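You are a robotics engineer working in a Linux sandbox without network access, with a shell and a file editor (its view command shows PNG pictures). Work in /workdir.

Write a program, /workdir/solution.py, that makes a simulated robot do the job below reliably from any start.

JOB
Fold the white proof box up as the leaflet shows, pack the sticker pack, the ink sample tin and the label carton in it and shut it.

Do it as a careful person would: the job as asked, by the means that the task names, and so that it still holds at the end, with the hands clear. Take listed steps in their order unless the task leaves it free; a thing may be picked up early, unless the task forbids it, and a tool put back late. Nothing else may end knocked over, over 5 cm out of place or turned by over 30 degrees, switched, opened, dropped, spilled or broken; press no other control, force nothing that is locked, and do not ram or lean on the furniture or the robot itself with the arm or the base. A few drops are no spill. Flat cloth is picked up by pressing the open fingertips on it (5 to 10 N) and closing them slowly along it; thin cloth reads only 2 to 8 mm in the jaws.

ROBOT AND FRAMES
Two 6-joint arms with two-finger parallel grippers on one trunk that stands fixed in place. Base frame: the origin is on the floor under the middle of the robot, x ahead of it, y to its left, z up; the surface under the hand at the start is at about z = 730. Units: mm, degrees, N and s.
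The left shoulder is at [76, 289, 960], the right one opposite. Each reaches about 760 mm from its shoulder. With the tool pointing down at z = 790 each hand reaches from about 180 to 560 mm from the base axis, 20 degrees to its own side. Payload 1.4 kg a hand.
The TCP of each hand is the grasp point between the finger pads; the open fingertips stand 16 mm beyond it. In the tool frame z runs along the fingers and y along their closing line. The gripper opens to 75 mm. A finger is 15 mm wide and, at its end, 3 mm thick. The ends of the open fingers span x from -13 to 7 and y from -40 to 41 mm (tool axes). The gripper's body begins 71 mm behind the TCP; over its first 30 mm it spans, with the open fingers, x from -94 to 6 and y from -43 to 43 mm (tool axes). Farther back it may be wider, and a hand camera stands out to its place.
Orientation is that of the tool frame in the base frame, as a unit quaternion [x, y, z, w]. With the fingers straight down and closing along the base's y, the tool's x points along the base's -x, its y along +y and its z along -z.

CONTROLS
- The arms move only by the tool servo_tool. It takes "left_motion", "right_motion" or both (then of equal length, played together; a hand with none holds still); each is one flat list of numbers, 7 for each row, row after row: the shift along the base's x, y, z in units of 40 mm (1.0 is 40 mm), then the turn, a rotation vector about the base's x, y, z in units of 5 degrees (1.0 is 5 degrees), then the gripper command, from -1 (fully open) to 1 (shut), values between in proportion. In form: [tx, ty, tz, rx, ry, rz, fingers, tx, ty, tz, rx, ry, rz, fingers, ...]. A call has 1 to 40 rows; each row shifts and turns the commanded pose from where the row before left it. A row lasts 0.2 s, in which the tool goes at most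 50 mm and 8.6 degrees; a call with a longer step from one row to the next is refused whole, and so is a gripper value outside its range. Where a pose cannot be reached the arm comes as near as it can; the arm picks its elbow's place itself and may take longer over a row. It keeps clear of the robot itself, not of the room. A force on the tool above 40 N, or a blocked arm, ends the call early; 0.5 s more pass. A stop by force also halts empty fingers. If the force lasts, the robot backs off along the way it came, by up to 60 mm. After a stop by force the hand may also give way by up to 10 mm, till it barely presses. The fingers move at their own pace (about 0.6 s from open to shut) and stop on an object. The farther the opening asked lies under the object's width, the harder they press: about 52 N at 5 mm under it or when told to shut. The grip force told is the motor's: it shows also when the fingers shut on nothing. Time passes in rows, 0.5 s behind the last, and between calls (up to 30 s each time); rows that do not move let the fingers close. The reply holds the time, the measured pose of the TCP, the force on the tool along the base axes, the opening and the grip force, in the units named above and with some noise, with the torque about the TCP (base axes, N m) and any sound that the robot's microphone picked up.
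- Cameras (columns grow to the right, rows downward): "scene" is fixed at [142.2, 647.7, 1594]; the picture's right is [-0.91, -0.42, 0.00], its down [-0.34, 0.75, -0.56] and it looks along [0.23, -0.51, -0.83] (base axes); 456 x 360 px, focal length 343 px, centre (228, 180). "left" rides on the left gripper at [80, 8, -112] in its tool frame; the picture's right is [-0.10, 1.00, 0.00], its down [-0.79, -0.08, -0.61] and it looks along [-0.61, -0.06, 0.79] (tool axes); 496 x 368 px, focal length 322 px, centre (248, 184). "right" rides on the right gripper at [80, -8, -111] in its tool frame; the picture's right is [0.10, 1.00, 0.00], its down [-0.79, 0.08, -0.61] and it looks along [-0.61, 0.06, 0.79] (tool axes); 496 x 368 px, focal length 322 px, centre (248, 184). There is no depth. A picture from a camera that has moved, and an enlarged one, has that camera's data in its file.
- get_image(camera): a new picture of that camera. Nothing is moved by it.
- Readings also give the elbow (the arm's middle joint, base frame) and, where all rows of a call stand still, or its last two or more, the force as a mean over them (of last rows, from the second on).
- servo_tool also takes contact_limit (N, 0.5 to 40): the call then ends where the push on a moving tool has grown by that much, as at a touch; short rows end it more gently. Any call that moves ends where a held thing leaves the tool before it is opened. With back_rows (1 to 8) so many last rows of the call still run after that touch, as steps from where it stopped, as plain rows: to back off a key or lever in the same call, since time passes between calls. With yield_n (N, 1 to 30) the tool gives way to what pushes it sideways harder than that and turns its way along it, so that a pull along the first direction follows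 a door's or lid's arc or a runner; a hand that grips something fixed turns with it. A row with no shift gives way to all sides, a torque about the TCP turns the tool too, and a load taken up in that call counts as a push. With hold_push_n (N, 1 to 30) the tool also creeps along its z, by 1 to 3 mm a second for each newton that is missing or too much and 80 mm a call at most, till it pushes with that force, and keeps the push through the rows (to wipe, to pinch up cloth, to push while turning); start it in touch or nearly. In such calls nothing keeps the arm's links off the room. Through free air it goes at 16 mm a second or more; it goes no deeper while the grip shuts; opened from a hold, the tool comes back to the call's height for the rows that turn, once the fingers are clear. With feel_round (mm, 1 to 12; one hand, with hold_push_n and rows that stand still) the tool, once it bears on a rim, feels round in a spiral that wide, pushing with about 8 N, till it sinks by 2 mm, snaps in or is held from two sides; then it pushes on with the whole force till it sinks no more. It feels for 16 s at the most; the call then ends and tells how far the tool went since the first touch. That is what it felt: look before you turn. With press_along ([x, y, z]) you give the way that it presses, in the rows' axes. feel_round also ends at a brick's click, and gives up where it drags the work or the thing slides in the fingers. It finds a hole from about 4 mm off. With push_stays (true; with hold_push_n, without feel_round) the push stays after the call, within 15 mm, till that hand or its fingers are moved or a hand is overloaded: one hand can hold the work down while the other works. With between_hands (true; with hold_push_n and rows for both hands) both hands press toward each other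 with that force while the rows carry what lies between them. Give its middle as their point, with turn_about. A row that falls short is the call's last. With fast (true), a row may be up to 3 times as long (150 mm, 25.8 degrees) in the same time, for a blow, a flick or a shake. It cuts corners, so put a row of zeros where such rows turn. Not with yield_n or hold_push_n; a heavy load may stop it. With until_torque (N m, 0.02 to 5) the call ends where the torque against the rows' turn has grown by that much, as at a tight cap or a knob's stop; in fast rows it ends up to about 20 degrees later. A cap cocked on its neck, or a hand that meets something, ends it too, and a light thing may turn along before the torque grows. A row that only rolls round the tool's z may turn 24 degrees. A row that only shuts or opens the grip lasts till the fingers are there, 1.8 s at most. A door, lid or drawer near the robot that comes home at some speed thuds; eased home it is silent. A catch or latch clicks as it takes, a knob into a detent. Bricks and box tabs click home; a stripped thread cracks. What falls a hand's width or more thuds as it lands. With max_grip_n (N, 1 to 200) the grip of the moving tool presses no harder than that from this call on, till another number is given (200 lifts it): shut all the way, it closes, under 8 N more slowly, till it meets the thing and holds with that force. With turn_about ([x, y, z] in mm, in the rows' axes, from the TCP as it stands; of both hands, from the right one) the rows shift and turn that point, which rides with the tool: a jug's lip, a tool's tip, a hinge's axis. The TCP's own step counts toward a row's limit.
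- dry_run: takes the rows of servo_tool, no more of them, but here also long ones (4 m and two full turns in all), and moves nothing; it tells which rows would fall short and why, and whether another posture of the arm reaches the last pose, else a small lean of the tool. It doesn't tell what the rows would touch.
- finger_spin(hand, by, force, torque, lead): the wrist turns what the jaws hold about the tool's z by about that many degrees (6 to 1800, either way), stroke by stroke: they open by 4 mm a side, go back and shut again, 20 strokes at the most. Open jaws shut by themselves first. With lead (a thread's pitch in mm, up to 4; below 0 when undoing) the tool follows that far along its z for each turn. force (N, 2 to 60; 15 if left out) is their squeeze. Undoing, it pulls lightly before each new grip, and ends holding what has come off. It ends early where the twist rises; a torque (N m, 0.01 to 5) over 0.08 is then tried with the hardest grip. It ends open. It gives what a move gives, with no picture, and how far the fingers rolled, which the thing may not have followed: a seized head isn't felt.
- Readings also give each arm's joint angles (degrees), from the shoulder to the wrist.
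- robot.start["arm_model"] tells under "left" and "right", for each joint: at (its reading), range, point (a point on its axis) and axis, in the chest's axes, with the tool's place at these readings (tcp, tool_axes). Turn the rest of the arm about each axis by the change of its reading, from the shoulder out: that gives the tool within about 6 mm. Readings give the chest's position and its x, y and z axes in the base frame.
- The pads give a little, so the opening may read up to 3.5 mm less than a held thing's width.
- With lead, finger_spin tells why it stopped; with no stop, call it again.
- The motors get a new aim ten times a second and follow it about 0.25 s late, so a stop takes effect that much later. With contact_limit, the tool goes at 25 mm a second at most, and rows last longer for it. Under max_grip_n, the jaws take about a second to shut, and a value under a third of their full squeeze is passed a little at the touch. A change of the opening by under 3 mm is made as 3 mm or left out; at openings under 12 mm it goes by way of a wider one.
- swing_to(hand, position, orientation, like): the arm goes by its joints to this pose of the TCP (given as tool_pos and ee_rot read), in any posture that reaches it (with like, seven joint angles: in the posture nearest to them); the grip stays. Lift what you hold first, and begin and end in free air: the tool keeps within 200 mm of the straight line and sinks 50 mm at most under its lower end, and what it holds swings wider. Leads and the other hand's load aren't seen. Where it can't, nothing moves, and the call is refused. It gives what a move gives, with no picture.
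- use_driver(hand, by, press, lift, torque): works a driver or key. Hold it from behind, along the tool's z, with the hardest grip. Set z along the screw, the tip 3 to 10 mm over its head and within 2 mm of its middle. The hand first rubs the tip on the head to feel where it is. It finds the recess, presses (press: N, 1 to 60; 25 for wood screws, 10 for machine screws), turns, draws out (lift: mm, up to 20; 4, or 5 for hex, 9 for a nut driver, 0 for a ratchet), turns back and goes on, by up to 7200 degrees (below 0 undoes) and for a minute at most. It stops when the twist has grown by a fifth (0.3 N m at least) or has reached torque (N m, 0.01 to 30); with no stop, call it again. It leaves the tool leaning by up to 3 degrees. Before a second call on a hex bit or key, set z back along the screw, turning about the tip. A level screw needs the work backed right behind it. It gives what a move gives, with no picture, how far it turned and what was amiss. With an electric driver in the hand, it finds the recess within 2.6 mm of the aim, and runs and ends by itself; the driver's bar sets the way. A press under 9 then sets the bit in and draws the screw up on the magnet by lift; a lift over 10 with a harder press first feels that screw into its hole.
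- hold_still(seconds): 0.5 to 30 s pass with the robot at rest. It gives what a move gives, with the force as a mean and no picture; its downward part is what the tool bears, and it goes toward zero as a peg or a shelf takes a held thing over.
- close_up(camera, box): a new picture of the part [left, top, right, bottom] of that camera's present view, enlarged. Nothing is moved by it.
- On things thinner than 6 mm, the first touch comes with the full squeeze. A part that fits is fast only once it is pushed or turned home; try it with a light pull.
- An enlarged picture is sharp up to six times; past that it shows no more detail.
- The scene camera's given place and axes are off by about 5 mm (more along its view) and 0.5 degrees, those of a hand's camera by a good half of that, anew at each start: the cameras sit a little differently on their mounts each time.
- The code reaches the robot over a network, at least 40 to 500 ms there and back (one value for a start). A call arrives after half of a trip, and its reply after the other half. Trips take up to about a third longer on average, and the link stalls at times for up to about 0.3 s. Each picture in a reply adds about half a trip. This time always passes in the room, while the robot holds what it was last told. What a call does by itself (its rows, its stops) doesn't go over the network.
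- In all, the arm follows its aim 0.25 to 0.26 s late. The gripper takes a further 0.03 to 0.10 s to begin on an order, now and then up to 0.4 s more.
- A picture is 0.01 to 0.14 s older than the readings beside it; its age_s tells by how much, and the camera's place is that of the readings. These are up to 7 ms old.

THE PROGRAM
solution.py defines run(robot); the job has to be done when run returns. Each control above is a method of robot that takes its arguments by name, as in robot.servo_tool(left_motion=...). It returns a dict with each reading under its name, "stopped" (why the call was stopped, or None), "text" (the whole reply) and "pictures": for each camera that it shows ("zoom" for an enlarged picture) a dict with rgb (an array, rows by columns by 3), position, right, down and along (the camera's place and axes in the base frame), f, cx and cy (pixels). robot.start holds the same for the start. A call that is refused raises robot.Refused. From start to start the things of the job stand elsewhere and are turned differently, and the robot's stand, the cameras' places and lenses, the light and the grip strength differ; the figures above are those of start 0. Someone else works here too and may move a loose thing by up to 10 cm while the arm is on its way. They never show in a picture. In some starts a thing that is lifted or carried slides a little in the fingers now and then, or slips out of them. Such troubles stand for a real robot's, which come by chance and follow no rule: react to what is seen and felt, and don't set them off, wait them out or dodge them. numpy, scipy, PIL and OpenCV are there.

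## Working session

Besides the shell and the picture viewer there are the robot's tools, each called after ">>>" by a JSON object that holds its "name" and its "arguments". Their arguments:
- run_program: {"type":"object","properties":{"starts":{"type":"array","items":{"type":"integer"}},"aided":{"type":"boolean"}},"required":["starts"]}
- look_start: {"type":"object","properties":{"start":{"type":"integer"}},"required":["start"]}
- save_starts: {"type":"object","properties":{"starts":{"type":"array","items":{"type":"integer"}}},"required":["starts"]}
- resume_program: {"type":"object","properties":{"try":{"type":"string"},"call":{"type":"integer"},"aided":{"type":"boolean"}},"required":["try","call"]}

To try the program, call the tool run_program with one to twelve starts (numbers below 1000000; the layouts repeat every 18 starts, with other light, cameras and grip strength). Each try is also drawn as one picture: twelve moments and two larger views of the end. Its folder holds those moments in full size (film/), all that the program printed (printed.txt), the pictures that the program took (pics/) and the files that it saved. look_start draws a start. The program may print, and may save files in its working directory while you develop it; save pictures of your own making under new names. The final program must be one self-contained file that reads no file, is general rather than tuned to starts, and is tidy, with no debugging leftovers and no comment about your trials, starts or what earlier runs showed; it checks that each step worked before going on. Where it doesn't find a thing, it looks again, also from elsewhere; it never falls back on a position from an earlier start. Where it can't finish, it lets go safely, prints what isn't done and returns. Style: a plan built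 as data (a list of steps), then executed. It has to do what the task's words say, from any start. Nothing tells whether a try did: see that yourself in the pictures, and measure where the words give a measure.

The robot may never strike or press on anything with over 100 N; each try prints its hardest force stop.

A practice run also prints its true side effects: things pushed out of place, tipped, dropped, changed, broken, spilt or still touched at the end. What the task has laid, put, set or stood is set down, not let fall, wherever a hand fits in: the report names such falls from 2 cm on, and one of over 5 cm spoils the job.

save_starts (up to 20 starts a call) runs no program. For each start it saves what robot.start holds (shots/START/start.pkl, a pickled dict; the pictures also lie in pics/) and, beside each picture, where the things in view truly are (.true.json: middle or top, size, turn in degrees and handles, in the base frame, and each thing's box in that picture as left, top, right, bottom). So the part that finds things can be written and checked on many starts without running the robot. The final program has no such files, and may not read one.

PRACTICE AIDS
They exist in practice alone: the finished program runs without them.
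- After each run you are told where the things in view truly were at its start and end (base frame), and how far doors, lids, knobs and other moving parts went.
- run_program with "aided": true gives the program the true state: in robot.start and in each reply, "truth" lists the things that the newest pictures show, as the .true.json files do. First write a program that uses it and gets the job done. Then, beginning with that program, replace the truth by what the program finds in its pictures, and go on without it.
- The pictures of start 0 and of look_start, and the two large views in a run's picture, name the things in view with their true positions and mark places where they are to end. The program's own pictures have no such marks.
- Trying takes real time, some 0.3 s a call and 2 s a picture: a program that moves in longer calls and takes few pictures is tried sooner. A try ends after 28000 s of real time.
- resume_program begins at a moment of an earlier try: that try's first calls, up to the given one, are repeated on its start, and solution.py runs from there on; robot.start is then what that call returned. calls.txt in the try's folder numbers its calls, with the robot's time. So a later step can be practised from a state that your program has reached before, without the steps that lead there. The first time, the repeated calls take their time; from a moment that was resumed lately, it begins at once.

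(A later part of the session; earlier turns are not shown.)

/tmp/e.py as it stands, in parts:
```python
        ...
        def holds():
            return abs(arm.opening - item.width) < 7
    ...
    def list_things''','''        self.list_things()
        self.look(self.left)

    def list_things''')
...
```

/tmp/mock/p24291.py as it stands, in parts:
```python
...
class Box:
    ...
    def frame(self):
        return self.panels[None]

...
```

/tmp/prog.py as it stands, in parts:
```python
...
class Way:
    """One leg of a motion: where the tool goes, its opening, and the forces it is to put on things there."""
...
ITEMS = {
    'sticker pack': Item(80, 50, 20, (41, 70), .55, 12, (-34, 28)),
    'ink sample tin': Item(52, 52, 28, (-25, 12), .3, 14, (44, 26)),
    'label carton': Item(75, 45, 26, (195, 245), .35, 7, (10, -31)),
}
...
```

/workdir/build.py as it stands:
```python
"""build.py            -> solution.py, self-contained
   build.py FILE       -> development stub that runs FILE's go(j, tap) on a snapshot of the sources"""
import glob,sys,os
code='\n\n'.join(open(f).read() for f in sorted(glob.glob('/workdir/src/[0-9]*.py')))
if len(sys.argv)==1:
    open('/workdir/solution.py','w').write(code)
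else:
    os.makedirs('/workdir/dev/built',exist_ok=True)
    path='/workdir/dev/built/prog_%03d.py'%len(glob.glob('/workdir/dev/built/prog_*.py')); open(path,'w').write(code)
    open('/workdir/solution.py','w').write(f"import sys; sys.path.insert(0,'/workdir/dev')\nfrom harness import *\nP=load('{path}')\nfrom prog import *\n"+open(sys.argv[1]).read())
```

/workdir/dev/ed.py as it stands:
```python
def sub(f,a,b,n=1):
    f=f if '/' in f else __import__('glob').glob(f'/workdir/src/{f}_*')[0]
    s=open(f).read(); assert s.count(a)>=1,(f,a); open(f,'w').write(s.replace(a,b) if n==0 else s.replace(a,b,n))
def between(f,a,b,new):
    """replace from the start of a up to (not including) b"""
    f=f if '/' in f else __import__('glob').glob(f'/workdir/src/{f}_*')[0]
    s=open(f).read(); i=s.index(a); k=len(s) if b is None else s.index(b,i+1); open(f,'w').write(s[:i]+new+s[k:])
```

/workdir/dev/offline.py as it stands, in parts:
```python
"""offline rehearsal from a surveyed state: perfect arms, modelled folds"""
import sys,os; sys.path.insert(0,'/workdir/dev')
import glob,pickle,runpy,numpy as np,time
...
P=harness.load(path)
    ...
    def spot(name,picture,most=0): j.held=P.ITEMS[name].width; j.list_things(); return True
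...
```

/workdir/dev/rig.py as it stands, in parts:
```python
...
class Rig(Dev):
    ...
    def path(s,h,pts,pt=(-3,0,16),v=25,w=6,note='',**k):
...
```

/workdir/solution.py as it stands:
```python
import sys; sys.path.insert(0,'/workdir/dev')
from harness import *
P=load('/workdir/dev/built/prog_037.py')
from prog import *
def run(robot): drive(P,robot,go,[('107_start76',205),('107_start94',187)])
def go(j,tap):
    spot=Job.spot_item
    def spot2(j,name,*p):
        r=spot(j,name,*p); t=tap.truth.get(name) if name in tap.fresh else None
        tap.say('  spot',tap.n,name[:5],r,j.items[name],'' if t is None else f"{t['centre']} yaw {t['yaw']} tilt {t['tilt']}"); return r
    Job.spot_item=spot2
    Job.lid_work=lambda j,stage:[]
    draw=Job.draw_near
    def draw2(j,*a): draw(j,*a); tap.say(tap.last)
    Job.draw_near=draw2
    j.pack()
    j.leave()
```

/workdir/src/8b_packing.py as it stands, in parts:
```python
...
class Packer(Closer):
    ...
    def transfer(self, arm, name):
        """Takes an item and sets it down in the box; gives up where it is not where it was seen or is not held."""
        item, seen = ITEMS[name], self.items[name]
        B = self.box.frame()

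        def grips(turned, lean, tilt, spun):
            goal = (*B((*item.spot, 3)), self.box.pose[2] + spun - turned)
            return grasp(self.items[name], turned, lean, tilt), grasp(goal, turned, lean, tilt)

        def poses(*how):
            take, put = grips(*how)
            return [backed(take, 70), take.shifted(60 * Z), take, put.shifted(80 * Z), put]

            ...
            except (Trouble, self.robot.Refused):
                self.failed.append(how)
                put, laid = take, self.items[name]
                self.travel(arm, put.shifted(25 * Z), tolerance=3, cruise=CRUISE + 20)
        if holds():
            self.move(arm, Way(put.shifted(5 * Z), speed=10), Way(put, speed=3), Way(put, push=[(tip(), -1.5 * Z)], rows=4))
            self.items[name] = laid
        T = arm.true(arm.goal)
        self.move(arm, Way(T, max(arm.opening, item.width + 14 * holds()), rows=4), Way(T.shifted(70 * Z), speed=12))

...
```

```bash
cd /workdir; python3 - <<'EOF'
import sys; sys.path.insert(0,'/workdir/dev')
from ed import *
sub('8b','Way(T, max(arm.opening, item.width + 14 * holds()), rows=4)','Way(T, item.width + 14, rows=4)')
sub('8b','''        item, seen = ITEMS[name], self.items[name]
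        B = self.box.frame()
''','''        item, seen, B = ITEMS[name], self.items[name], self.box.frame()
''')
EOF
python3 build.py; python3 -m pyflakes solution.py 2>&1 | head; cat dev/offline.py | head -80; (time python3 dev/offline.py 4 13) 2>&1 | tail -40
```

```text
python3.13: No module named pyflakes
"""offline rehearsal from a surveyed state: perfect arms, modelled folds"""
import sys,os; sys.path.insert(0,'/workdir/dev')
import glob,pickle,runpy,numpy as np,time
os.makedirs('/tmp/mock',exist_ok=True); os.chdir('/tmp/mock')
import harness
code='\n\n'.join(open(f).read() for f in sorted(glob.glob('/workdir/src/[0-9]*.py'))); path=f'/tmp/mock/p{os.getpid()}.py'; open(path,'w').write(code)
P=harness.load(path)
def rehearse(s,go):
    f=sorted(glob.glob(f'/workdir/dev/states/{s}.pkl'))[0]
    d,truth=pickle.load(open(f,'rb')); j=P.Job.__new__(P.Job); vars(j).update(dict(failed=[],shunned=[],chosen=None,bounds={}),**d); j.list_things()
    class M:
        class Refused(Exception): pass
        def servo_tool(s,**k):
            out=dict(stopped=None,text='heard: click',time=0)
            for a in j.arms:
                h=a.hand
                for r in np.reshape(k.get(h+'_motion',[]),(-1,7)): assert np.linalg.norm(r[:3])*40<=50 and np.linalg.norm(r[3:6])*5<=8.6 and abs(r[6])<=1,r
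                q=a.goal; T=a.chain.links(q)[0]
                out.update({h+'_tool_pos':T.p,h+'_ee_rot':P.Rot.from_matrix(T.R).as_quat(),h+'_joint angles':np.insert(q,2,0),h+'_contact_force':[0,0,0],h+'_gripper_width':max(a.width,j.held),h+'_wrist_torque':[0,0,0],h+'_gripper_force':0})
            return out
        def swing_to(s,**k): return s.servo_tool()
        def dry_run(s,**k): return dict(text='',stopped=None)
        def hold_still(s,seconds): return s.servo_tool()
    j.robot=M(); j.held=0; j.shoot=lambda arm:None; out=[]; st=dict(op='',o=None)
    def choose(reach):
        name=reach.poses.__qualname__.split('.')[1]; reach=reach._replace(options=list(reach.options))
        try: o=P.Hands.choose(j,reach)
        except P.Trouble: out.append(f'WHY {name} '+harness.why(P,j,reach)); raise
        if name!='peer':
            st.update(op=name,o=o); e=next(j.rated(reach._replace(options=[o]),P.occupied(j.other(reach.arm))))[1]
            if name not in('slide','carry','hold'): out.append(name[:9]+(f'{o[-1]:.0f}' if name in('ratchet','roll') else str(o[:4]).replace(' ','') if name in('transfer','lift_lid','swing_lid') or (name=='hold' and o[1]>-100) else '')+(f'!{e:.0f}' if e<3 else ''))
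        return o
    j.choose=choose
    def look(arm,*loose,at=(0,0,0),farther=0):
        [j.peer(arm,j.box.frame()(at),v[0]+farther,*v[1:]) for v in P.VIEWS[:1+bool(loose)]]; op,o=st['op'],st['o']; A={}
        if op in('slide','carry'): out.append(op[0]+'>%s%.0f,%.0f,%.0f'%(arm.hand[0],*j.box.pose))
        elif op=='ratchet':
            n=loose[0]; L=P.HINGES[n][3]; f=L*P.cis(j.box.angle[n])+8; t=np.angle(f,True)+o[-1]; A={n:.59*(t+np.degrees(np.arcsin(8*P.sin(t)/L)))}
        elif op=='roll': A={loose[0]:.59*o[-1]}
        elif op=='lift_front': A={'front wall':52}
        elif op=='lay': A={loose[0]:87}
        elif op=='roll_ear': A={loose[0]:88}
        elif op in('press_top','roll_front'): A={k:90 for k in('front wall','wall top','inner wall','left side','right side','left front ear','right front ear')}
        j.box=j.box.bent(A); st['op']=''
    j.look=look; j.glance=lambda arm:None
    def sight_lid(arm,angle): j.peer(arm,j.box.frame()((0,-50,70)),400,15,-20); j.box=j.box.bent({'lid':angle})
    j.sight_lid=sight_lid
    def spot(name,picture,most=0): j.held=P.ITEMS[name].width; j.list_things(); return True
    j.spot_item=spot
    t=time.time()
    try: go(j)
    except Exception as e:
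        import traceback; out.append(repr(e)+str([f.line[:90] for f in traceback.extract_tb(e.__traceback__)[2:] if f.name not in ("do","move","play","rows","<dictcomp>")][-2:]) if isinstance(e,P.Trouble) else traceback.format_exc()[-700:])
    print(s,'edge%.0f'%j.edge,*out,'%.0fs'%(time.time()-t),flush=True)
if __name__=='__main__':
    def go(j):
        for what,*how in P.PLAN[1:]: j.attempt(*how)
    for s in sys.argv[1:]: rehearse(int(s),go)
4 edge298 s>l380,160,-9 ratchet52 ratchet52 roll148 c>l400,160,-15 ratchet46 ratchet46 roll131 lay c>l420,160,-8 roll_ear roll_ear roll_ear roll_ear ratchet46 lift_fron roll_fron ratchet40 ratchet40 ratchet40 roll131 lay c>l400,160,0 ratchet52 ratchet52 roll152 ratchet52 ratchet52 roll104 c>l400,100,8 hold_floo lift_lid(-1,0,46) hold_floo swing_lid(40,) transfer(210,-30,8,0) transfer(210,-30,8,0) transfer(210,-30,8,0) transfer(0,-20,0,0) draw_near draw_near transfer(0,-40,0,0) transfer(210,-30,8,0) hold_fron lower_lid press_lid 47s
13 edge190 s>l320,60,-11 ratchet52 ratchet52 roll140 lay c>l380,80,0 ratchet46 ratchet40 ratchet40 roll134 lay c>l380,120,-8 roll_ear roll_ear roll_ear roll_ear!2 ratchet46 lift_fron roll_fron!1 ratchet40 ratchet40 ratchet40 roll131 lay ratchet52 ratchet52 roll152!1 ratchet52 ratchet52 roll104 c>l380,100,8 hold_floo lift_lid(-1,0,46) hold_floo swing_lid(40,) transfer(0,-20,0,0) transfer(0,-30,0,0) transfer(0,-30,0,0) transfer(0,-30,0,0) transfer(0,-10,0,0) transfer(0,-30,0,0) hold_fron lower_lid press_lid 59s

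real	1m46.907s
user	1m46.700s
sys	0m0.059s
```

```bash
cd /workdir; python3 - <<'EOF'
import sys; sys.path.insert(0,'/workdir/dev')
from ed import *
sub('/workdir/dev/offline.py',"def spot(name,picture,most=0): j.held=P.ITEMS[name].width; j.list_things(); return True","def spot(name,picture,most=0):\n        if most: j.held=P.ITEMS[name].width\n        j.list_things(); return True")
EOF
python3 dev/offline.py 13 | sed 's/.*swing_lid//'; python3 build.py; wc solution.py; grep -n "open(\|harness\|pickle" solution.py
```

```text
(40,) transfer(0,-20,0,0) transfer(0,-30,0,0) transfer(0,-10,0,0) hold_fron lower_lid press_lid 64s
  1997  13216 104544 solution.py
```

>>> {"name": "run_program", "arguments": {"starts": [120,121,122,123,124,125,126,127,128,129,130,131]}}

```text
start 120: the program ran to its end; ended at 2049 s after 1053 calls; force stops 0; side effects: none; picture: runs/109_start120/film.png
truly, at the start (base frame, mm): white proof box middle [481.0, 125.0, 731.0], turned 36.0 degrees; sticker pack middle [351.0, -285.0, 749.0], turned -76.0 degrees; white proof box inside top [480.0, 126.0, 733.0], turned 36.0 degrees; ink sample tin middle [438.0, -273.0, 753.0], turned -79.0 degrees; label carton middle [525.0, -247.0, 752.0], turned -83.0 degrees; proofs board middle [442.0, -267.0, 737.0], turned -79.0 degrees; white proof box left back ear middle [322.0, 147.0, 731.0], turned to 0.0 degrees (shut 90.0, open 0.0); white proof box left side middle [387.0, 56.0, 731.0], turned to 0.0 degrees (shut 90.0, open 0.0); white proof box left front ear middle [453.0, -35.0, 731.0], turned to -0.0 degrees (shut 90.0, open 0.0); white proof box left lid wing middle [265.0, 242.0, 731.0], turned to 0.0 degrees (shut 90.0, open 0.0); white proof box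 back wall middle [416.0, 215.0, 731.0], turned to -0.0 degrees (shut 90.0, open 0.0); white proof box lid middle [354.0, 302.0, 731.0], turned to 0.0 degrees (shut 90.0, open 0.0); white proof box inner wall middle [580.0, -11.0, 731.0], turned to -0.0 degrees (shut 90.0, open 0.0); white proof box wall top middle [564.0, 11.0, 731.0], turned to -0.0 degrees (shut 90.0, open 0.0); white proof box front wall middle [547.0, 34.0, 731.0], turned to -0.0 degrees (shut 90.0, open 0.0); white proof box lid flap middle [294.0, 384.0, 731.0], turned to 0.0 degrees (shut 90.0, open 0.0)
truly, at the end (base frame, mm): white proof box middle [387.0, 84.0, 731.0], turned 7.0 degrees; white proof box inside top [387.0, 85.0, 733.0], turned 7.0 degrees; ink sample tin middle [427.0, 119.0, 747.0], turned 4.0 degrees; label carton middle [407.0, 59.0, 746.0], turned -173.0 degrees; proofs board middle [442.0, -267.0, 737.0], turned -79.0 degrees; white proof box back wall middle [377.0, 170.0, 757.0], turned to 89.5 degrees (shut 90.0, open 0.0); white proof box left back ear middle [314.0, 158.0, 757.0], turned to 90.8 degrees (shut 90.0, open 0.0); white proof box right back ear middle [440.0, 174.0, 757.0], turned to 90.6 degrees (shut 90.0, open 0.0); white proof box left front ear middle [336.0, -7.0, 757.0], turned to 89.6 degrees (shut 90.0, open 0.0); white proof box wall top middle [398.0, 1.0, 782.0], turned to 88.5 degrees (shut 90.0, open 0.0); white proof box front wall middle [398.0, -3.0, 757.0], turned to 89.4 degrees (shut 90.0, open 0.0); white proof box inner wall middle [397.0, 5.0, 757.0], turned to 90.7 degrees (shut 90.0, open 0.0); white proof box lid middle [387.0, 89.0, 778.0], turned to 92.8 degrees (shut 90.0, open 0.0); white proof box left lid wing middle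 [300.0, 76.0, 759.0], turned to 87.9 degrees (shut 90.0, open 0.0); white proof box left side middle [296.0, 72.0, 757.0], turned to 89.5 degrees (shut 90.0, open 0.0); white proof box right lid wing middle [472.0, 97.0, 759.0], turned to 94.1 degrees (shut 90.0, open 0.0)
truly, parts that move: white proof box left back ear turns from 90 (shut) to 0 (open) degrees: 0 at the start, -23.6 to 157.4 on the way, 90.8 at the end; white proof box left side turns from 90 (shut) to 0 (open) degrees: 0 at the start, 0 to 144.6 on the way, 89.5 at the end; white proof box left front ear turns from 90 (shut) to 0 (open) degrees: -0 at the start, -23.6 to 151.5 on the way, 89.6 at the end; white proof box left lid wing turns from 90 (shut) to 0 (open) degrees: 0 at the start, 0 to 146.7 on the way, 87.9 at the end; white proof box back wall turns from 90 (shut) to 0 (open) degrees: -0 at the start, -1.5 to 90.6 on the way, 89.5 at the end; white proof box lid turns from 90 (shut) to 0 (open) degrees: 0 at the start, -0.5 to 92.8 on the way, 92.8 at the end; white proof box inner wall turns from 90 (shut) to 0 (open) degrees: -0 at the start, -0 to 127.6 on the way, 90.7 at the end; white proof box wall top turns from 90 (shut) to 0 (open) degrees: -0 at the start, -0.5 to 90.1 on the way, 88.5 at the end
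Done: find the blank and map the table
Done: stand the right side up
Done: stand the left side up
Done: turn the four ears in
Done: roll the front wall over the ears and lock it
Done: fold the left wing of the lid
Done: fold the right wing of the lid
Done: fold the flap of the lid
Done: raise the back wall and the lid
Done: pack the three items
Done: shut the lid and tuck its flap in

start 121: the program ran to its end; ended at 2325 s after 1063 calls; force stops 3, the hardest at 40 N; side effects: none; picture: runs/109_start121/film.png
truly, at the start (base frame, mm): white proof box middle [362.0, 59.0, 731.0], turned -11.0 degrees; sticker pack middle [306.0, -268.0, 749.0], turned -82.0 degrees; white proof box inside top [362.0, 61.0, 733.0], turned -11.0 degrees; ink sample tin middle [394.0, -265.0, 753.0], turned -85.0 degrees; label carton middle [483.0, -249.0, 752.0], turned -89.0 degrees; white proof box left side middle [247.0, 81.0, 731.0], turned to 0.0 degrees (shut 90.0, open 0.0); white proof box left front ear middle [226.0, -29.0, 731.0], turned to -0.0 degrees (shut 90.0, open 0.0); white proof box front wall middle [340.0, -51.0, 731.0], turned to -0.0 degrees (shut 90.0, open 0.0); proofs board middle [398.0, -260.0, 737.0], turned -85.0 degrees; white proof box wall top middle [335.0, -79.0, 731.0], turned to -0.0 degrees (shut 90.0, open 0.0); white proof box left back ear middle [269.0, 190.0, 731.0], turned to 0.0 degrees (shut 90.0, open 0.0); white proof box inner wall middle [330.0, -106.0, 731.0], turned to -0.0 degrees (shut 90.0, open 0.0); white proof box back wall middle [383.0, 169.0, 731.0], turned to -0.0 degrees (shut 90.0, open 0.0); white proof box right side middle [476.0, 37.0, 731.0], turned to 0.0 degrees (shut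 90.0, open 0.0); white proof box right front ear middle [455.0, -74.0, 731.0], turned to -0.0 degrees (shut 90.0, open 0.0); white proof box right back ear middle [497.0, 146.0, 731.0], turned to 0.0 degrees (shut 90.0, open 0.0)
truly, at the end (base frame, mm): white proof box middle [397.0, 82.0, 731.0], turned 6.0 degrees; white proof box inside top [396.0, 84.0, 733.0], turned 6.0 degrees; ink sample tin middle [438.0, 117.0, 747.0], turned -116.0 degrees; label carton middle [409.0, 55.0, 746.0], turned -173.0 degrees; proofs board middle [398.0, -260.0, 737.0], turned -85.0 degrees; white proof box back wall middle [387.0, 169.0, 757.0], turned to 89.5 degrees (shut 90.0, open 0.0); white proof box left back ear middle [324.0, 157.0, 757.0], turned to 92.9 degrees (shut 90.0, open 0.0); white proof box left front ear middle [344.0, -7.0, 757.0], turned to 89.6 degrees (shut 90.0, open 0.0); white proof box right back ear middle [451.0, 172.0, 757.0], turned to 90.7 degrees (shut 90.0, open 0.0); white proof box wall top middle [406.0, -1.0, 782.0], turned to 81.2 degrees (shut 90.0, open 0.0); white proof box front wall middle [406.0, -4.0, 757.0], turned to 89.5 degrees (shut 90.0, open 0.0); white proof box inner wall middle [406.0, 3.0, 758.0], turned to 97.8 degrees (shut 90.0, open 0.0); white proof box lid middle [396.0, 88.0, 778.0], turned to 92.8 degrees (shut 90.0, open 0.0); white proof box left lid wing middle [309.0, 76.0, 759.0], turned to 88.1 degrees (shut 90.0, open 0.0); white proof box left side middle [306.0, 72.0, 757.0], turned to 89.6 degrees (shut 90.0, open 0.0)
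truly, parts that move: white proof box left side turns from 90 (shut) to 0 (open) degrees: 0 at the start, 0 to 140.3 on the way, 89.6 at the end; white proof box left front ear turns from 90 (shut) to 0 (open) degrees: -0 at the start, -11.8 to 151.1 on the way, 89.6 at the end; white proof box front wall turns from 90 (shut) to 0 (open) degrees: -0 at the start, -0.4 to 93.2 on the way, 89.5 at the end; white proof box wall top turns from 90 (shut) to 0 (open) degrees: -0 at the start, -0.4 to 81.5 on the way, 81.2 at the end; white proof box left back ear turns from 90 (shut) to 0 (open) degrees: 0 at the start, -11.8 to 157.3 on the way, 92.9 at the end; white proof box inner wall turns from 90 (shut) to 0 (open) degrees: -0 at the start, -0 to 128.4 on the way, 97.8 at the end; white proof box back wall turns from 90 (shut) to 0 (open) degrees: -0 at the start, -1.4 to 90.7 on the way, 89.5 at the end; white proof box right side turns from 90 (shut) to 0 (open) degrees: 0 at the start, 0 to 138 on the way, 89.5 at the end
Done: find the blank and map the table
Done: stand the right side up
Done: stand the left side up
Done: turn the four ears in
Done: roll the front wall over the ears and lock it
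Done: fold the left wing of the lid
Done: fold the right wing of the lid
Done: fold the flap of the lid
Done: raise the back wall and the lid
Done: pack the three items
Done: shut the lid and tuck its flap in

start 122: the program ran to its end; ended at 2165 s after 1025 calls; force stops 0; side effects: none; picture: runs/109_start122/film.png
truly, at the start (base frame, mm): white proof box middle [484.0, 165.0, 731.0], turned -13.0 degrees; sticker pack middle [419.0, -212.0, 749.0], turned -62.0 degrees; white proof box inside top [484.0, 166.0, 733.0], turned -13.0 degrees; ink sample tin middle [502.0, -180.0, 753.0], turned -65.0 degrees; label carton middle [580.0, -134.0, 752.0], turned -69.0 degrees; white proof box left front ear middle [345.0, 81.0, 731.0], turned to -0.0 degrees (shut 90.0, open 0.0); white proof box left side middle [370.0, 191.0, 731.0], turned to 0.0 degrees (shut 90.0, open 0.0); proofs board middle [504.0, -173.0, 737.0], turned -65.0 degrees; white proof box inner wall middle [446.0, 1.0, 731.0], turned to -0.0 degrees (shut 90.0, open 0.0); white proof box front wall middle [459.0, 56.0, 731.0], turned to -0.0 degrees (shut 90.0, open 0.0); white proof box wall top middle [453.0, 28.0, 731.0], turned to -0.0 degrees (shut 90.0, open 0.0); white proof box left back ear middle [396.0, 299.0, 731.0], turned to 0.0 degrees (shut 90.0, open 0.0); white proof box back wall middle [509.0, 274.0, 731.0], turned to -0.0 degrees (shut 90.0, open 0.0); white proof box right front ear middle [572.0, 29.0, 731.0], turned to -0.0 degrees (shut 90.0, open 0.0); white proof box right side middle [598.0, 139.0, 731.0], turned to 0.0 degrees (shut 90.0, open 0.0)
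truly, at the end (base frame, mm): white proof box middle [426.0, 78.0, 731.0], turned 8.0 degrees; sticker pack middle [386.0, 105.0, 743.0], turned 9.0 degrees; white proof box inside top [426.0, 80.0, 733.0], turned 8.0 degrees; ink sample tin middle [469.0, 114.0, 747.0], turned -70.0 degrees; label carton middle [440.0, 53.0, 746.0], turned 7.0 degrees; proofs board middle [504.0, -173.0, 737.0], turned -65.0 degrees; white proof box left back ear middle [352.0, 152.0, 757.0], turned to 90.0 degrees (shut 90.0, open 0.0); white proof box left front ear middle [376.0, -13.0, 757.0], turned to 89.6 degrees (shut 90.0, open 0.0); white proof box back wall middle [415.0, 164.0, 757.0], turned to 89.8 degrees (shut 90.0, open 0.0); white proof box wall top middle [438.0, -5.0, 782.0], turned to 88.5 degrees (shut 90.0, open 0.0); white proof box front wall middle [438.0, -8.0, 757.0], turned to 89.4 degrees (shut 90.0, open 0.0); white proof box right back ear middle [478.0, 169.0, 757.0], turned to 89.6 degrees (shut 90.0, open 0.0); white proof box inner wall middle [437.0, -1.0, 757.0], turned to 90.6 degrees (shut 90.0, open 0.0); white proof box left side middle [335.0, 66.0, 757.0], turned to 89.5 degrees (shut 90.0, open 0.0); white proof box lid middle [426.0, 83.0, 778.0], turned to 92.5 degrees (shut 90.0, open 0.0)
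truly, parts that move: white proof box left front ear turns from 90 (shut) to 0 (open) degrees: -0 at the start, -12.1 to 151.1 on the way, 89.6 at the end; white proof box left side turns from 90 (shut) to 0 (open) degrees: 0 at the start, 0 to 140.4 on the way, 89.5 at the end; white proof box inner wall turns from 90 (shut) to 0 (open) degrees: -0 at the start, -0 to 125.1 on the way, 90.6 at the end; white proof box front wall turns from 90 (shut) to 0 (open) degrees: -0 at the start, -2.2 to 93 on the way, 89.4 at the end; white proof box wall top turns from 90 (shut) to 0 (open) degrees: -0 at the start, -0.2 to 90.2 on the way, 88.5 at the end; white proof box left back ear turns from 90 (shut) to 0 (open) degrees: 0 at the start, -12.1 to 157.6 on the way, 90 at the end; white proof box back wall turns from 90 (shut) to 0 (open) degrees: -0 at the start, -0.7 to 90.5 on the way, 89.8 at the end; white proof box right front ear turns from 90 (shut) to 0 (open) degrees: -0 at the start, -26.7 to 147.6 on the way, 89.6 at the end
Done: find the blank and map the table
Done: stand the right side up
Done: stand the left side up
Done: turn the four ears in
Done: roll the front wall over the ears and lock it
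Done: fold the left wing of the lid
Done: fold the right wing of the lid
Done: fold the flap of the lid
Done: raise the back wall and the lid
Done: pack the three items
Done: shut the lid and tuck its flap in

start 123: the program ran to its end; ended at 3070 s after 1317 calls; force stops 0; side effects: none; picture: runs/109_start123/film.png
truly, at the start (base frame, mm): white proof box middle [302.0, 73.0, 731.0], turned -21.0 degrees; sticker pack middle [386.0, -317.0, 749.0], turned -71.0 degrees; white proof box inside top [302.0, 74.0, 733.0], turned -21.0 degrees; ink sample tin middle [472.0, -298.0, 753.0], turned -74.0 degrees; label carton middle [556.0, -265.0, 752.0], turned -78.0 degrees; white proof box front wall middle [261.0, -32.0, 731.0], turned to -0.0 degrees (shut 90.0, open 0.0); white proof box wall top middle [251.0, -58.0, 731.0], turned to -0.0 degrees (shut 90.0, open 0.0); white proof box inner wall middle [241.0, -84.0, 731.0], turned to -0.0 degrees (shut 90.0, open 0.0); proofs board middle [476.0, -292.0, 737.0], turned -74.0 degrees; white proof box right front ear middle [370.0, -74.0, 731.0], turned to -0.0 degrees (shut 90.0, open 0.0); white proof box right side middle [410.0, 31.0, 731.0], turned to 0.0 degrees (shut 90.0, open 0.0); white proof box left side middle [193.0, 115.0, 731.0], turned to 0.0 degrees (shut 90.0, open 0.0); white proof box back wall middle [342.0, 177.0, 731.0], turned to -0.0 degrees (shut 90.0, open 0.0); white proof box right back ear middle [450.0, 135.0, 731.0], turned to 0.0 degrees (shut 90.0, open 0.0); white proof box left back ear middle [233.0, 218.0, 731.0], turned to 0.0 degrees (shut 90.0, open 0.0); white proof box lid middle [380.0, 276.0, 731.0], turned to 0.0 degrees (shut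 90.0, open 0.0)
truly, at the end (base frame, mm): white proof box middle [369.0, 88.0, 731.0], turned 7.0 degrees; white proof box inside top [369.0, 89.0, 733.0], turned 7.0 degrees; label carton middle [390.0, 61.0, 746.0], turned -173.0 degrees; proofs board middle [476.0, -292.0, 737.0], turned -74.0 degrees; white proof box back wall middle [359.0, 175.0, 757.0], turned to 87.9 degrees (shut 90.0, open 0.0); white proof box left back ear middle [297.0, 162.0, 757.0], turned to 92.4 degrees (shut 90.0, open 0.0); white proof box right back ear middle [423.0, 176.0, 756.0], turned to 92.6 degrees (shut 90.0, open 0.0); white proof box left front ear middle [317.0, -2.0, 757.0], turned to 89.6 degrees (shut 90.0, open 0.0); white proof box wall top middle [379.0, 5.0, 782.0], turned to 79.7 degrees (shut 90.0, open 0.0); white proof box front wall middle [379.0, 1.0, 757.0], turned to 89.5 degrees (shut 90.0, open 0.0); white proof box inner wall middle [378.0, 8.0, 758.0], turned to 99.3 degrees (shut 90.0, open 0.0); white proof box lid middle [368.0, 94.0, 779.0], turned to 93.7 degrees (shut 90.0, open 0.0); white proof box left lid wing middle [282.0, 82.0, 760.0], turned to 89.7 degrees (shut 90.0, open 0.0); white proof box left side middle [278.0, 77.0, 757.0], turned to 89.7 degrees (shut 90.0, open 0.0); white proof box right lid wing middle [455.0, 102.0, 760.0], turned to 89.6 degrees (shut 90.0, open 0.0); white proof box right side middle [460.0, 98.0, 757.0], turned to 90.0 degrees (shut 90.0, open 0.0)
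truly, parts that move: white proof box front wall turns from 90 (shut) to 0 (open) degrees: -0 at the start, -2.6 to 109.4 on the way, 89.5 at the end; white proof box wall top turns from 90 (shut) to 0 (open) degrees: -0 at the start, -3.1 to 81.8 on the way, 79.7 at the end; white proof box inner wall turns from 90 (shut) to 0 (open) degrees: -0 at the start, -0 to 154.6 on the way, 99.3 at the end; white proof box right front ear turns from 90 (shut) to 0 (open) degrees: -0 at the start, -0.8 to 169.3 on the way, 89.6 at the end; white proof box right side turns from 90 (shut) to 0 (open) degrees: 0 at the start, 0 to 134.9 on the way, 90 at the end; white proof box left side turns from 90 (shut) to 0 (open) degrees: 0 at the start, 0 to 139.8 on the way, 89.7 at the end; white proof box back wall turns from 90 (shut) to 0 (open) degrees: -0 at the start, -1.4 to 90.6 on the way, 87.9 at the end; white proof box right back ear turns from 90 (shut) to 0 (open) degrees: 0 at the start, -0.9 to 158 on the way, 92.6 at the end
Done: find the blank and map the table
Done: stand the right side up
Done: stand the left side up
Once more, since the box does not come to where the hands reach it
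Done: turn the four ears in
Done: roll the front wall over the ears and lock it
Done: fold the left wing of the lid
Done: fold the right wing of the lid
Done: fold the flap of the lid
Done: raise the back wall and the lid
Done: pack the three items
Done: shut the lid and tuck its flap in

start 124: the program ran to its end; ended at 2571 s after 1206 calls; force stops 1, the hardest at 40 N; side effects: none; picture: runs/109_start124/film.png
truly, at the start (base frame, mm): white proof box middle [454.0, 100.0, 731.0], turned -12.0 degrees; sticker pack middle [530.0, -173.0, 749.0], turned -135.0 degrees; white proof box inside top [454.0, 102.0, 733.0], turned -12.0 degrees; ink sample tin middle [585.0, -242.0, 753.0], turned -138.0 degrees; label carton middle [651.0, -303.0, 752.0], turned -142.0 degrees; white proof box left front ear middle [317.0, 13.0, 731.0], turned to -0.0 degrees (shut 90.0, open 0.0); white proof box left side middle [339.0, 123.0, 731.0], turned to 0.0 degrees (shut 90.0, open 0.0); white proof box inner wall middle [420.0, -65.0, 731.0], turned to -0.0 degrees (shut 90.0, open 0.0); white proof box front wall middle [431.0, -9.0, 731.0], turned to -0.0 degrees (shut 90.0, open 0.0); white proof box wall top middle [425.0, -37.0, 731.0], turned to -0.0 degrees (shut 90.0, open 0.0); proofs board middle [592.0, -242.0, 737.0], turned -138.0 degrees; white proof box left back ear middle [362.0, 232.0, 731.0], turned to 0.0 degrees (shut 90.0, open 0.0); white proof box right front ear middle [545.0, -34.0, 731.0], turned to -0.0 degrees (shut 90.0, open 0.0); white proof box back wall middle [476.0, 210.0, 731.0], turned to -0.0 degrees (shut 90.0, open 0.0); white proof box right side middle [568.0, 77.0, 731.0], turned to 0.0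 degrees (shut 90.0, open 0.0); white proof box left lid wing middle [394.0, 338.0, 731.0], turned to 0.0 degrees (shut 90.0, open 0.0)
truly, at the end (base frame, mm): white proof box middle [407.0, 85.0, 731.0], turned 14.0 degrees; sticker pack middle [368.0, 106.0, 743.0], turned -164.0 degrees; white proof box inside top [406.0, 87.0, 733.0], turned 14.0 degrees; ink sample tin middle [448.0, 123.0, 747.0], turned -121.0 degrees; label carton middle [435.0, 62.0, 746.0], turned -166.0 degrees; white proof box back wall middle [386.0, 170.0, 757.0], turned to 87.8 degrees (shut 90.0, open 0.0); white proof box left back ear middle [326.0, 150.0, 756.0], turned to 92.4 degrees (shut 90.0, open 0.0); proofs board middle [592.0, -242.0, 737.0], turned -138.0 degrees; white proof box right back ear middle [449.0, 180.0, 757.0], turned to 91.8 degrees (shut 90.0, open 0.0); white proof box left front ear middle [367.0, -11.0, 756.0], turned to 89.6 degrees (shut 90.0, open 0.0); white proof box wall top middle [427.0, 4.0, 782.0], turned to 89.4 degrees (shut 90.0, open 0.0); white proof box front wall middle [428.0, 1.0, 757.0], turned to 89.4 degrees (shut 90.0, open 0.0); white proof box inner wall middle [426.0, 8.0, 757.0], turned to 89.8 degrees (shut 90.0, open 0.0); white proof box lid middle [405.0, 92.0, 780.0], turned to 93.2 degrees (shut 90.0, open 0.0); white proof box left side middle [319.0, 63.0, 757.0], turned to 91.3 degrees (shut 90.0, open 0.0); white proof box right lid wing middle [488.0, 109.0, 761.0], turned to 96.7 degrees (shut 90.0, open 0.0)
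truly, parts that move: white proof box left front ear turns from 90 (shut) to 0 (open) degrees: -0 at the start, -6.5 to 151 on the way, 89.6 at the end; white proof box left side turns from 90 (shut) to 0 (open) degrees: 0 at the start, 0 to 137 on the way, 91.3 at the end; white proof box inner wall turns from 90 (shut) to 0 (open) degrees: -0 at the start, -0 to 114.8 on the way, 89.8 at the end; white proof box front wall turns from 90 (shut) to 0 (open) degrees: -0 at the start, -3 to 91 on the way, 89.4 at the end; white proof box wall top turns from 90 (shut) to 0 (open) degrees: -0 at the start, -0.1 to 90.1 on the way, 89.4 at the end; white proof box left back ear turns from 90 (shut) to 0 (open) degrees: 0 at the start, -6.4 to 156.5 on the way, 92.4 at the end; white proof box right front ear turns from 90 (shut) to 0 (open) degrees: -0 at the start, -27.8 to 146.9 on the way, 89.6 at the end; white proof box back wall turns from 90 (shut) to 0 (open) degrees: -0 at the start, -0.5 to 90.7 on the way, 87.8 at the end
Done: find the blank and map the table
Done: stand the right side up
Done: stand the left side up
Done: turn the four ears in
Done: roll the front wall over the ears and lock it
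Done: fold the left wing of the lid
Done: fold the right wing of the lid
Done: fold the flap of the lid
Done: raise the back wall and the lid
Done: pack the three items
Done: shut the lid and tuck its flap in

start 125: the program ran to its end; ended at 2351 s after 1147 calls; force stops 1, the hardest at 40 N; side effects: none; picture: runs/109_start125/film.png
truly, at the start (base frame, mm): white proof box middle [283.0, 120.0, 731.0], turned -15.0 degrees; sticker pack middle [351.0, -341.0, 749.0], turned 24.0 degrees; white proof box inside top [284.0, 121.0, 733.0], turned -15.0 degrees; ink sample tin middle [324.0, -258.0, 753.0], turned 21.0 degrees; label carton middle [283.0, -177.0, 752.0], turned 17.0 degrees; white proof box wall top middle [248.0, -16.0, 731.0], turned to -0.0 degrees (shut 90.0, open 0.0); white proof box front wall middle [255.0, 11.0, 731.0], turned to -0.0 degrees (shut 90.0, open 0.0); white proof box inner wall middle [241.0, -43.0, 731.0], turned to -0.0 degrees (shut 90.0, open 0.0); white proof box right front ear middle [368.0, -18.0, 731.0], turned to -0.0 degrees (shut 90.0, open 0.0); white proof box right side middle [396.0, 90.0, 731.0], turned to 0.0 degrees (shut 90.0, open 0.0); proofs board middle [318.0, -255.0, 737.0], turned 21.0 degrees; white proof box left side middle [170.0, 149.0, 731.0], turned to -0.0 degrees (shut 90.0, open 0.0); white proof box back wall middle [311.0, 228.0, 731.0], turned to -0.0 degrees (shut 90.0, open 0.0); white proof box right back ear middle [424.0, 198.0, 731.0], turned to 0.0 degrees (shut 90.0, open 0.0); white proof box left back ear middle [198.0, 257.0, 731.0], turned to 0.0 degrees (shut 90.0, open 0.0); white proof box lid middle [338.0, 331.0, 731.0], turned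 to 0.0 degrees (shut 90.0, open 0.0)
truly, at the end (base frame, mm): white proof box middle [401.0, 24.0, 731.0], turned 7.0 degrees; white proof box inside top [401.0, 26.0, 733.0], turned 7.0 degrees; ink sample tin middle [445.0, 58.0, 747.0], turned -58.0 degrees; label carton middle [411.0, -7.0, 746.0], turned 7.0 degrees; proofs board middle [318.0, -255.0, 737.0], turned 21.0 degrees; white proof box left front ear middle [350.0, -66.0, 757.0], turned to 89.6 degrees (shut 90.0, open 0.0); white proof box wall top middle [412.0, -59.0, 781.0], turned to 92.0 degrees (shut 90.0, open 0.0); white proof box front wall middle [413.0, -62.0, 757.0], turned to 89.4 degrees (shut 90.0, open 0.0); white proof box inner wall middle [412.0, -55.0, 757.0], turned to 87.2 degrees (shut 90.0, open 0.0); white proof box left side middle [311.0, 12.0, 757.0], turned to 89.7 degrees (shut 90.0, open 0.0); white proof box lid middle [401.0, 30.0, 778.0], turned to 93.2 degrees (shut 90.0, open 0.0); white proof box back wall middle [390.0, 111.0, 757.0], turned to 89.1 degrees (shut 90.0, open 0.0); white proof box left back ear middle [328.0, 97.0, 757.0], turned to 94.1 degrees (shut 90.0, open 0.0); white proof box right back ear middle [454.0, 113.0, 757.0], turned to 93.4 degrees (shut 90.0, open 0.0)
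truly, parts that move: white proof box wall top turns from 90 (shut) to 0 (open) degrees: -0 at the start, -0.3 to 93.6 on the way, 92 at the end; white proof box front wall turns from 90 (shut) to 0 (open) degrees: -0 at the start, -2.5 to 96.6 on the way, 89.4 at the end; white proof box inner wall turns from 90 (shut) to 0 (open) degrees: -0 at the start, -0 to 125.7 on the way, 87.2 at the end; white proof box right front ear turns from 90 (shut) to 0 (open) degrees: -0 at the start, -11.2 to 150.6 on the way, 89.6 at the end; white proof box right side turns from 90 (shut) to 0 (open) degrees: 0 at the start, 0 to 139.9 on the way, 89.7 at the end; white proof box left side turns from 90 (shut) to 0 (open) degrees: -0 at the start, -0 to 139.9 on the way, 89.7 at the end; white proof box back wall turns from 90 (shut) to 0 (open) degrees: -0 at the start, -1.1 to 90.8 on the way, 89.1 at the end; white proof box right back ear turns from 90 (shut) to 0 (open) degrees: 0 at the start, -11.1 to 155.9 on the way, 93.4 at the end
Done: find the blank and map the table
Done: stand the right side up
Done: stand the left side up
Done: turn the four ears in
Done: roll the front wall over the ears and lock it
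Done: fold the left wing of the lid
Done: fold the right wing of the lid
Done: fold the flap of the lid
Done: raise the back wall and the lid
Done: pack the three items
Done: shut the lid and tuck its flap in

start 126: the program ran to its end; ended at 2338 s after 1218 calls; force stops 1, the hardest at 40 N; side effects: none; picture: runs/109_start126/film.png
truly, at the start (base frame, mm): white proof box middle [344.0, 166.0, 731.0], turned 32.0 degrees; sticker pack middle [461.0, -77.0, 749.0], turned -172.0 degrees; white proof box inside top [343.0, 167.0, 733.0], turned 32.0 degrees; ink sample tin middle [464.0, -165.0, 753.0], turned -175.0 degrees; label carton middle [480.0, -254.0, 752.0], turned -179.0 degrees; white proof box left side middle [245.0, 104.0, 731.0], turned to 0.0 degrees (shut 90.0, open 0.0); white proof box front wall middle [403.0, 71.0, 731.0], turned to -0.0 degrees (shut 90.0, open 0.0); white proof box left front ear middle [305.0, 9.0, 731.0], turned to -0.0 degrees (shut 90.0, open 0.0); white proof box wall top middle [418.0, 47.0, 731.0], turned to -0.0 degrees (shut 90.0, open 0.0); white proof box left back ear middle [186.0, 198.0, 731.0], turned to 0.0 degrees (shut 90.0, open 0.0); white proof box back wall middle [285.0, 260.0, 731.0], turned to -0.0 degrees (shut 90.0, open 0.0); white proof box inner wall middle [433.0, 23.0, 731.0], turned to -0.0 degrees (shut 90.0, open 0.0); white proof box right side middle [443.0, 228.0, 731.0], turned to -0.0 degrees (shut 90.0, open 0.0); white proof box right front ear middle [502.0, 132.0, 731.0], turned to -0.0 degrees (shut 90.0, open 0.0); white proof box right back ear middle [384.0, 322.0, 731.0], turned to 0.0 degrees (shut 90.0, open 0.0); white proof box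 lid middle [228.0, 351.0, 731.0], turned to 0.0 degrees (shut 90.0, open 0.0)
truly, at the end (base frame, mm): white proof box middle [398.0, 89.0, 731.0], turned 15.0 degrees; sticker pack middle [359.0, 110.0, 743.0], turned -165.0 degrees; white proof box inside top [397.0, 91.0, 733.0], turned 15.0 degrees; ink sample tin middle [437.0, 128.0, 747.0], turned 143.0 degrees; label carton middle [417.0, 62.0, 746.0], turned -164.0 degrees; proofs board middle [469.0, -171.0, 737.0], turned -175.0 degrees; white proof box back wall middle [375.0, 173.0, 757.0], turned to 88.7 degrees (shut 90.0, open 0.0); white proof box left back ear middle [315.0, 152.0, 757.0], turned to 91.9 degrees (shut 90.0, open 0.0); white proof box right back ear middle [437.0, 186.0, 757.0], turned to 90.1 degrees (shut 90.0, open 0.0); white proof box left front ear middle [359.0, -8.0, 757.0], turned to 89.6 degrees (shut 90.0, open 0.0); white proof box wall top middle [420.0, 8.0, 782.0], turned to 81.0 degrees (shut 90.0, open 0.0); white proof box front wall middle [421.0, 5.0, 757.0], turned to 89.5 degrees (shut 90.0, open 0.0); white proof box inner wall middle [419.0, 12.0, 758.0], turned to 98.0 degrees (shut 90.0, open 0.0); white proof box lid middle [396.0, 95.0, 778.0], turned to 93.7 degrees (shut 90.0, open 0.0); white proof box left side middle [309.0, 65.0, 757.0], turned to 89.6 degrees (shut 90.0, open 0.0); white proof box right lid wing middle [480.0, 115.0, 759.0], turned to 90.9 degrees (shut 90.0, open 0.0)
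truly, parts that move: white proof box left side turns from 90 (shut) to 0 (open) degrees: 0 at the start, 0 to 137.4 on the way, 89.6 at the end; white proof box front wall turns from 90 (shut) to 0 (open) degrees: -0 at the start, -2.9 to 92.7 on the way, 89.5 at the end; white proof box left front ear turns from 90 (shut) to 0 (open) degrees: -0 at the start, -4.1 to 152.1 on the way, 89.6 at the end; white proof box wall top turns from 90 (shut) to 0 (open) degrees: -0 at the start, -0.3 to 81.3 on the way, 81 at the end; white proof box left back ear turns from 90 (shut) to 0 (open) degrees: 0 at the start, -4.3 to 157.1 on the way, 91.9 at the end; white proof box back wall turns from 90 (shut) to 0 (open) degrees: -0 at the start, -2.3 to 90.8 on the way, 88.7 at the end; white proof box inner wall turns from 90 (shut) to 0 (open) degrees: -0 at the start, -0 to 124.6 on the way, 98 at the end; white proof box right side turns from 90 (shut) to 0 (open) degrees: -0 at the start, -0 to 147.4 on the way, 89.6 at the end
Done: find the blank and map the table
Done: stand the right side up
Done: stand the left side up
Done: turn the four ears in
Done: roll the front wall over the ears and lock it
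Done: fold the left wing of the lid
Done: fold the right wing of the lid
Done: fold the flap of the lid
Done: raise the back wall and the lid
Done: pack the three items
Done: shut the lid and tuck its flap in

start 127: the program ran to its end; ended at 2374 s after 1214 calls; force stops 1, the hardest at 40 N; side effects: none; picture: runs/109_start127/film.png
truly, at the start (base frame, mm): white proof box middle [367.0, 178.0, 731.0], turned -17.0 degrees; sticker pack middle [481.0, -272.0, 749.0], turned 86.0 degrees; white proof box inside top [368.0, 180.0, 733.0], turned -17.0 degrees; ink sample tin middle [394.0, -257.0, 753.0], turned 83.0 degrees; label carton middle [304.0, -255.0, 752.0], turned 79.0 degrees; white proof box front wall middle [335.0, 71.0, 731.0], turned to -0.0 degrees (shut 90.0, open 0.0); white proof box wall top middle [327.0, 44.0, 731.0], turned to -0.0 degrees (shut 90.0, open 0.0); white proof box inner wall middle [319.0, 17.0, 731.0], turned to -0.0 degrees (shut 90.0, open 0.0); white proof box left front ear middle [223.0, 104.0, 731.0], turned to -0.0 degrees (shut 90.0, open 0.0); white proof box right front ear middle [446.0, 37.0, 731.0], turned to -0.0 degrees (shut 90.0, open 0.0); white proof box left side middle [255.0, 211.0, 731.0], turned to 0.0 degrees (shut 90.0, open 0.0); white proof box right side middle [479.0, 145.0, 731.0], turned to 0.0 degrees (shut 90.0, open 0.0); proofs board middle [389.0, -261.0, 737.0], turned 83.0 degrees; white proof box back wall middle [399.0, 285.0, 731.0], turned to -0.0 degrees (shut 90.0, open 0.0); white proof box left back ear middle [287.0, 318.0, 731.0], turned to 0.0 degrees (shut 90.0, open 0.0); white proof box right back ear middle [511.0, 251.0, 731.0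], turned to 0.0 degrees (shut 90.0, open 0.0)
truly, at the end (base frame, mm): white proof box middle [392.0, 87.0, 731.0], turned -1.0 degrees; sticker pack middle [360.0, 118.0, 743.0], turned -1.0 degrees; white proof box inside top [392.0, 89.0, 733.0], turned -1.0 degrees; ink sample tin middle [440.0, 117.0, 747.0], turned 57.0 degrees; proofs board middle [389.0, -261.0, 737.0], turned 83.0 degrees; white proof box left back ear middle [330.0, 171.0, 757.0], turned to 92.3 degrees (shut 90.0, open 0.0); white proof box back wall middle [394.0, 175.0, 757.0], turned to 87.9 degrees (shut 90.0, open 0.0); white proof box wall top middle [391.0, 4.0, 782.0], turned to 84.6 degrees (shut 90.0, open 0.0); white proof box left front ear middle [328.0, 5.0, 757.0], turned to 89.6 degrees (shut 90.0, open 0.0); white proof box front wall middle [391.0, 1.0, 757.0], turned to 89.5 degrees (shut 90.0, open 0.0); white proof box right back ear middle [457.0, 169.0, 757.0], turned to 92.0 degrees (shut 90.0, open 0.0); white proof box inner wall middle [391.0, 8.0, 758.0], turned to 94.6 degrees (shut 90.0, open 0.0); white proof box left lid wing middle [307.0, 93.0, 760.0], turned to 96.1 degrees (shut 90.0, open 0.0); white proof box lid middle [392.0, 94.0, 780.0], turned to 93.4 degrees (shut 90.0, open 0.0); white proof box left side middle [301.0, 89.0, 757.0], turned to 89.6 degrees (shut 90.0, open 0.0)
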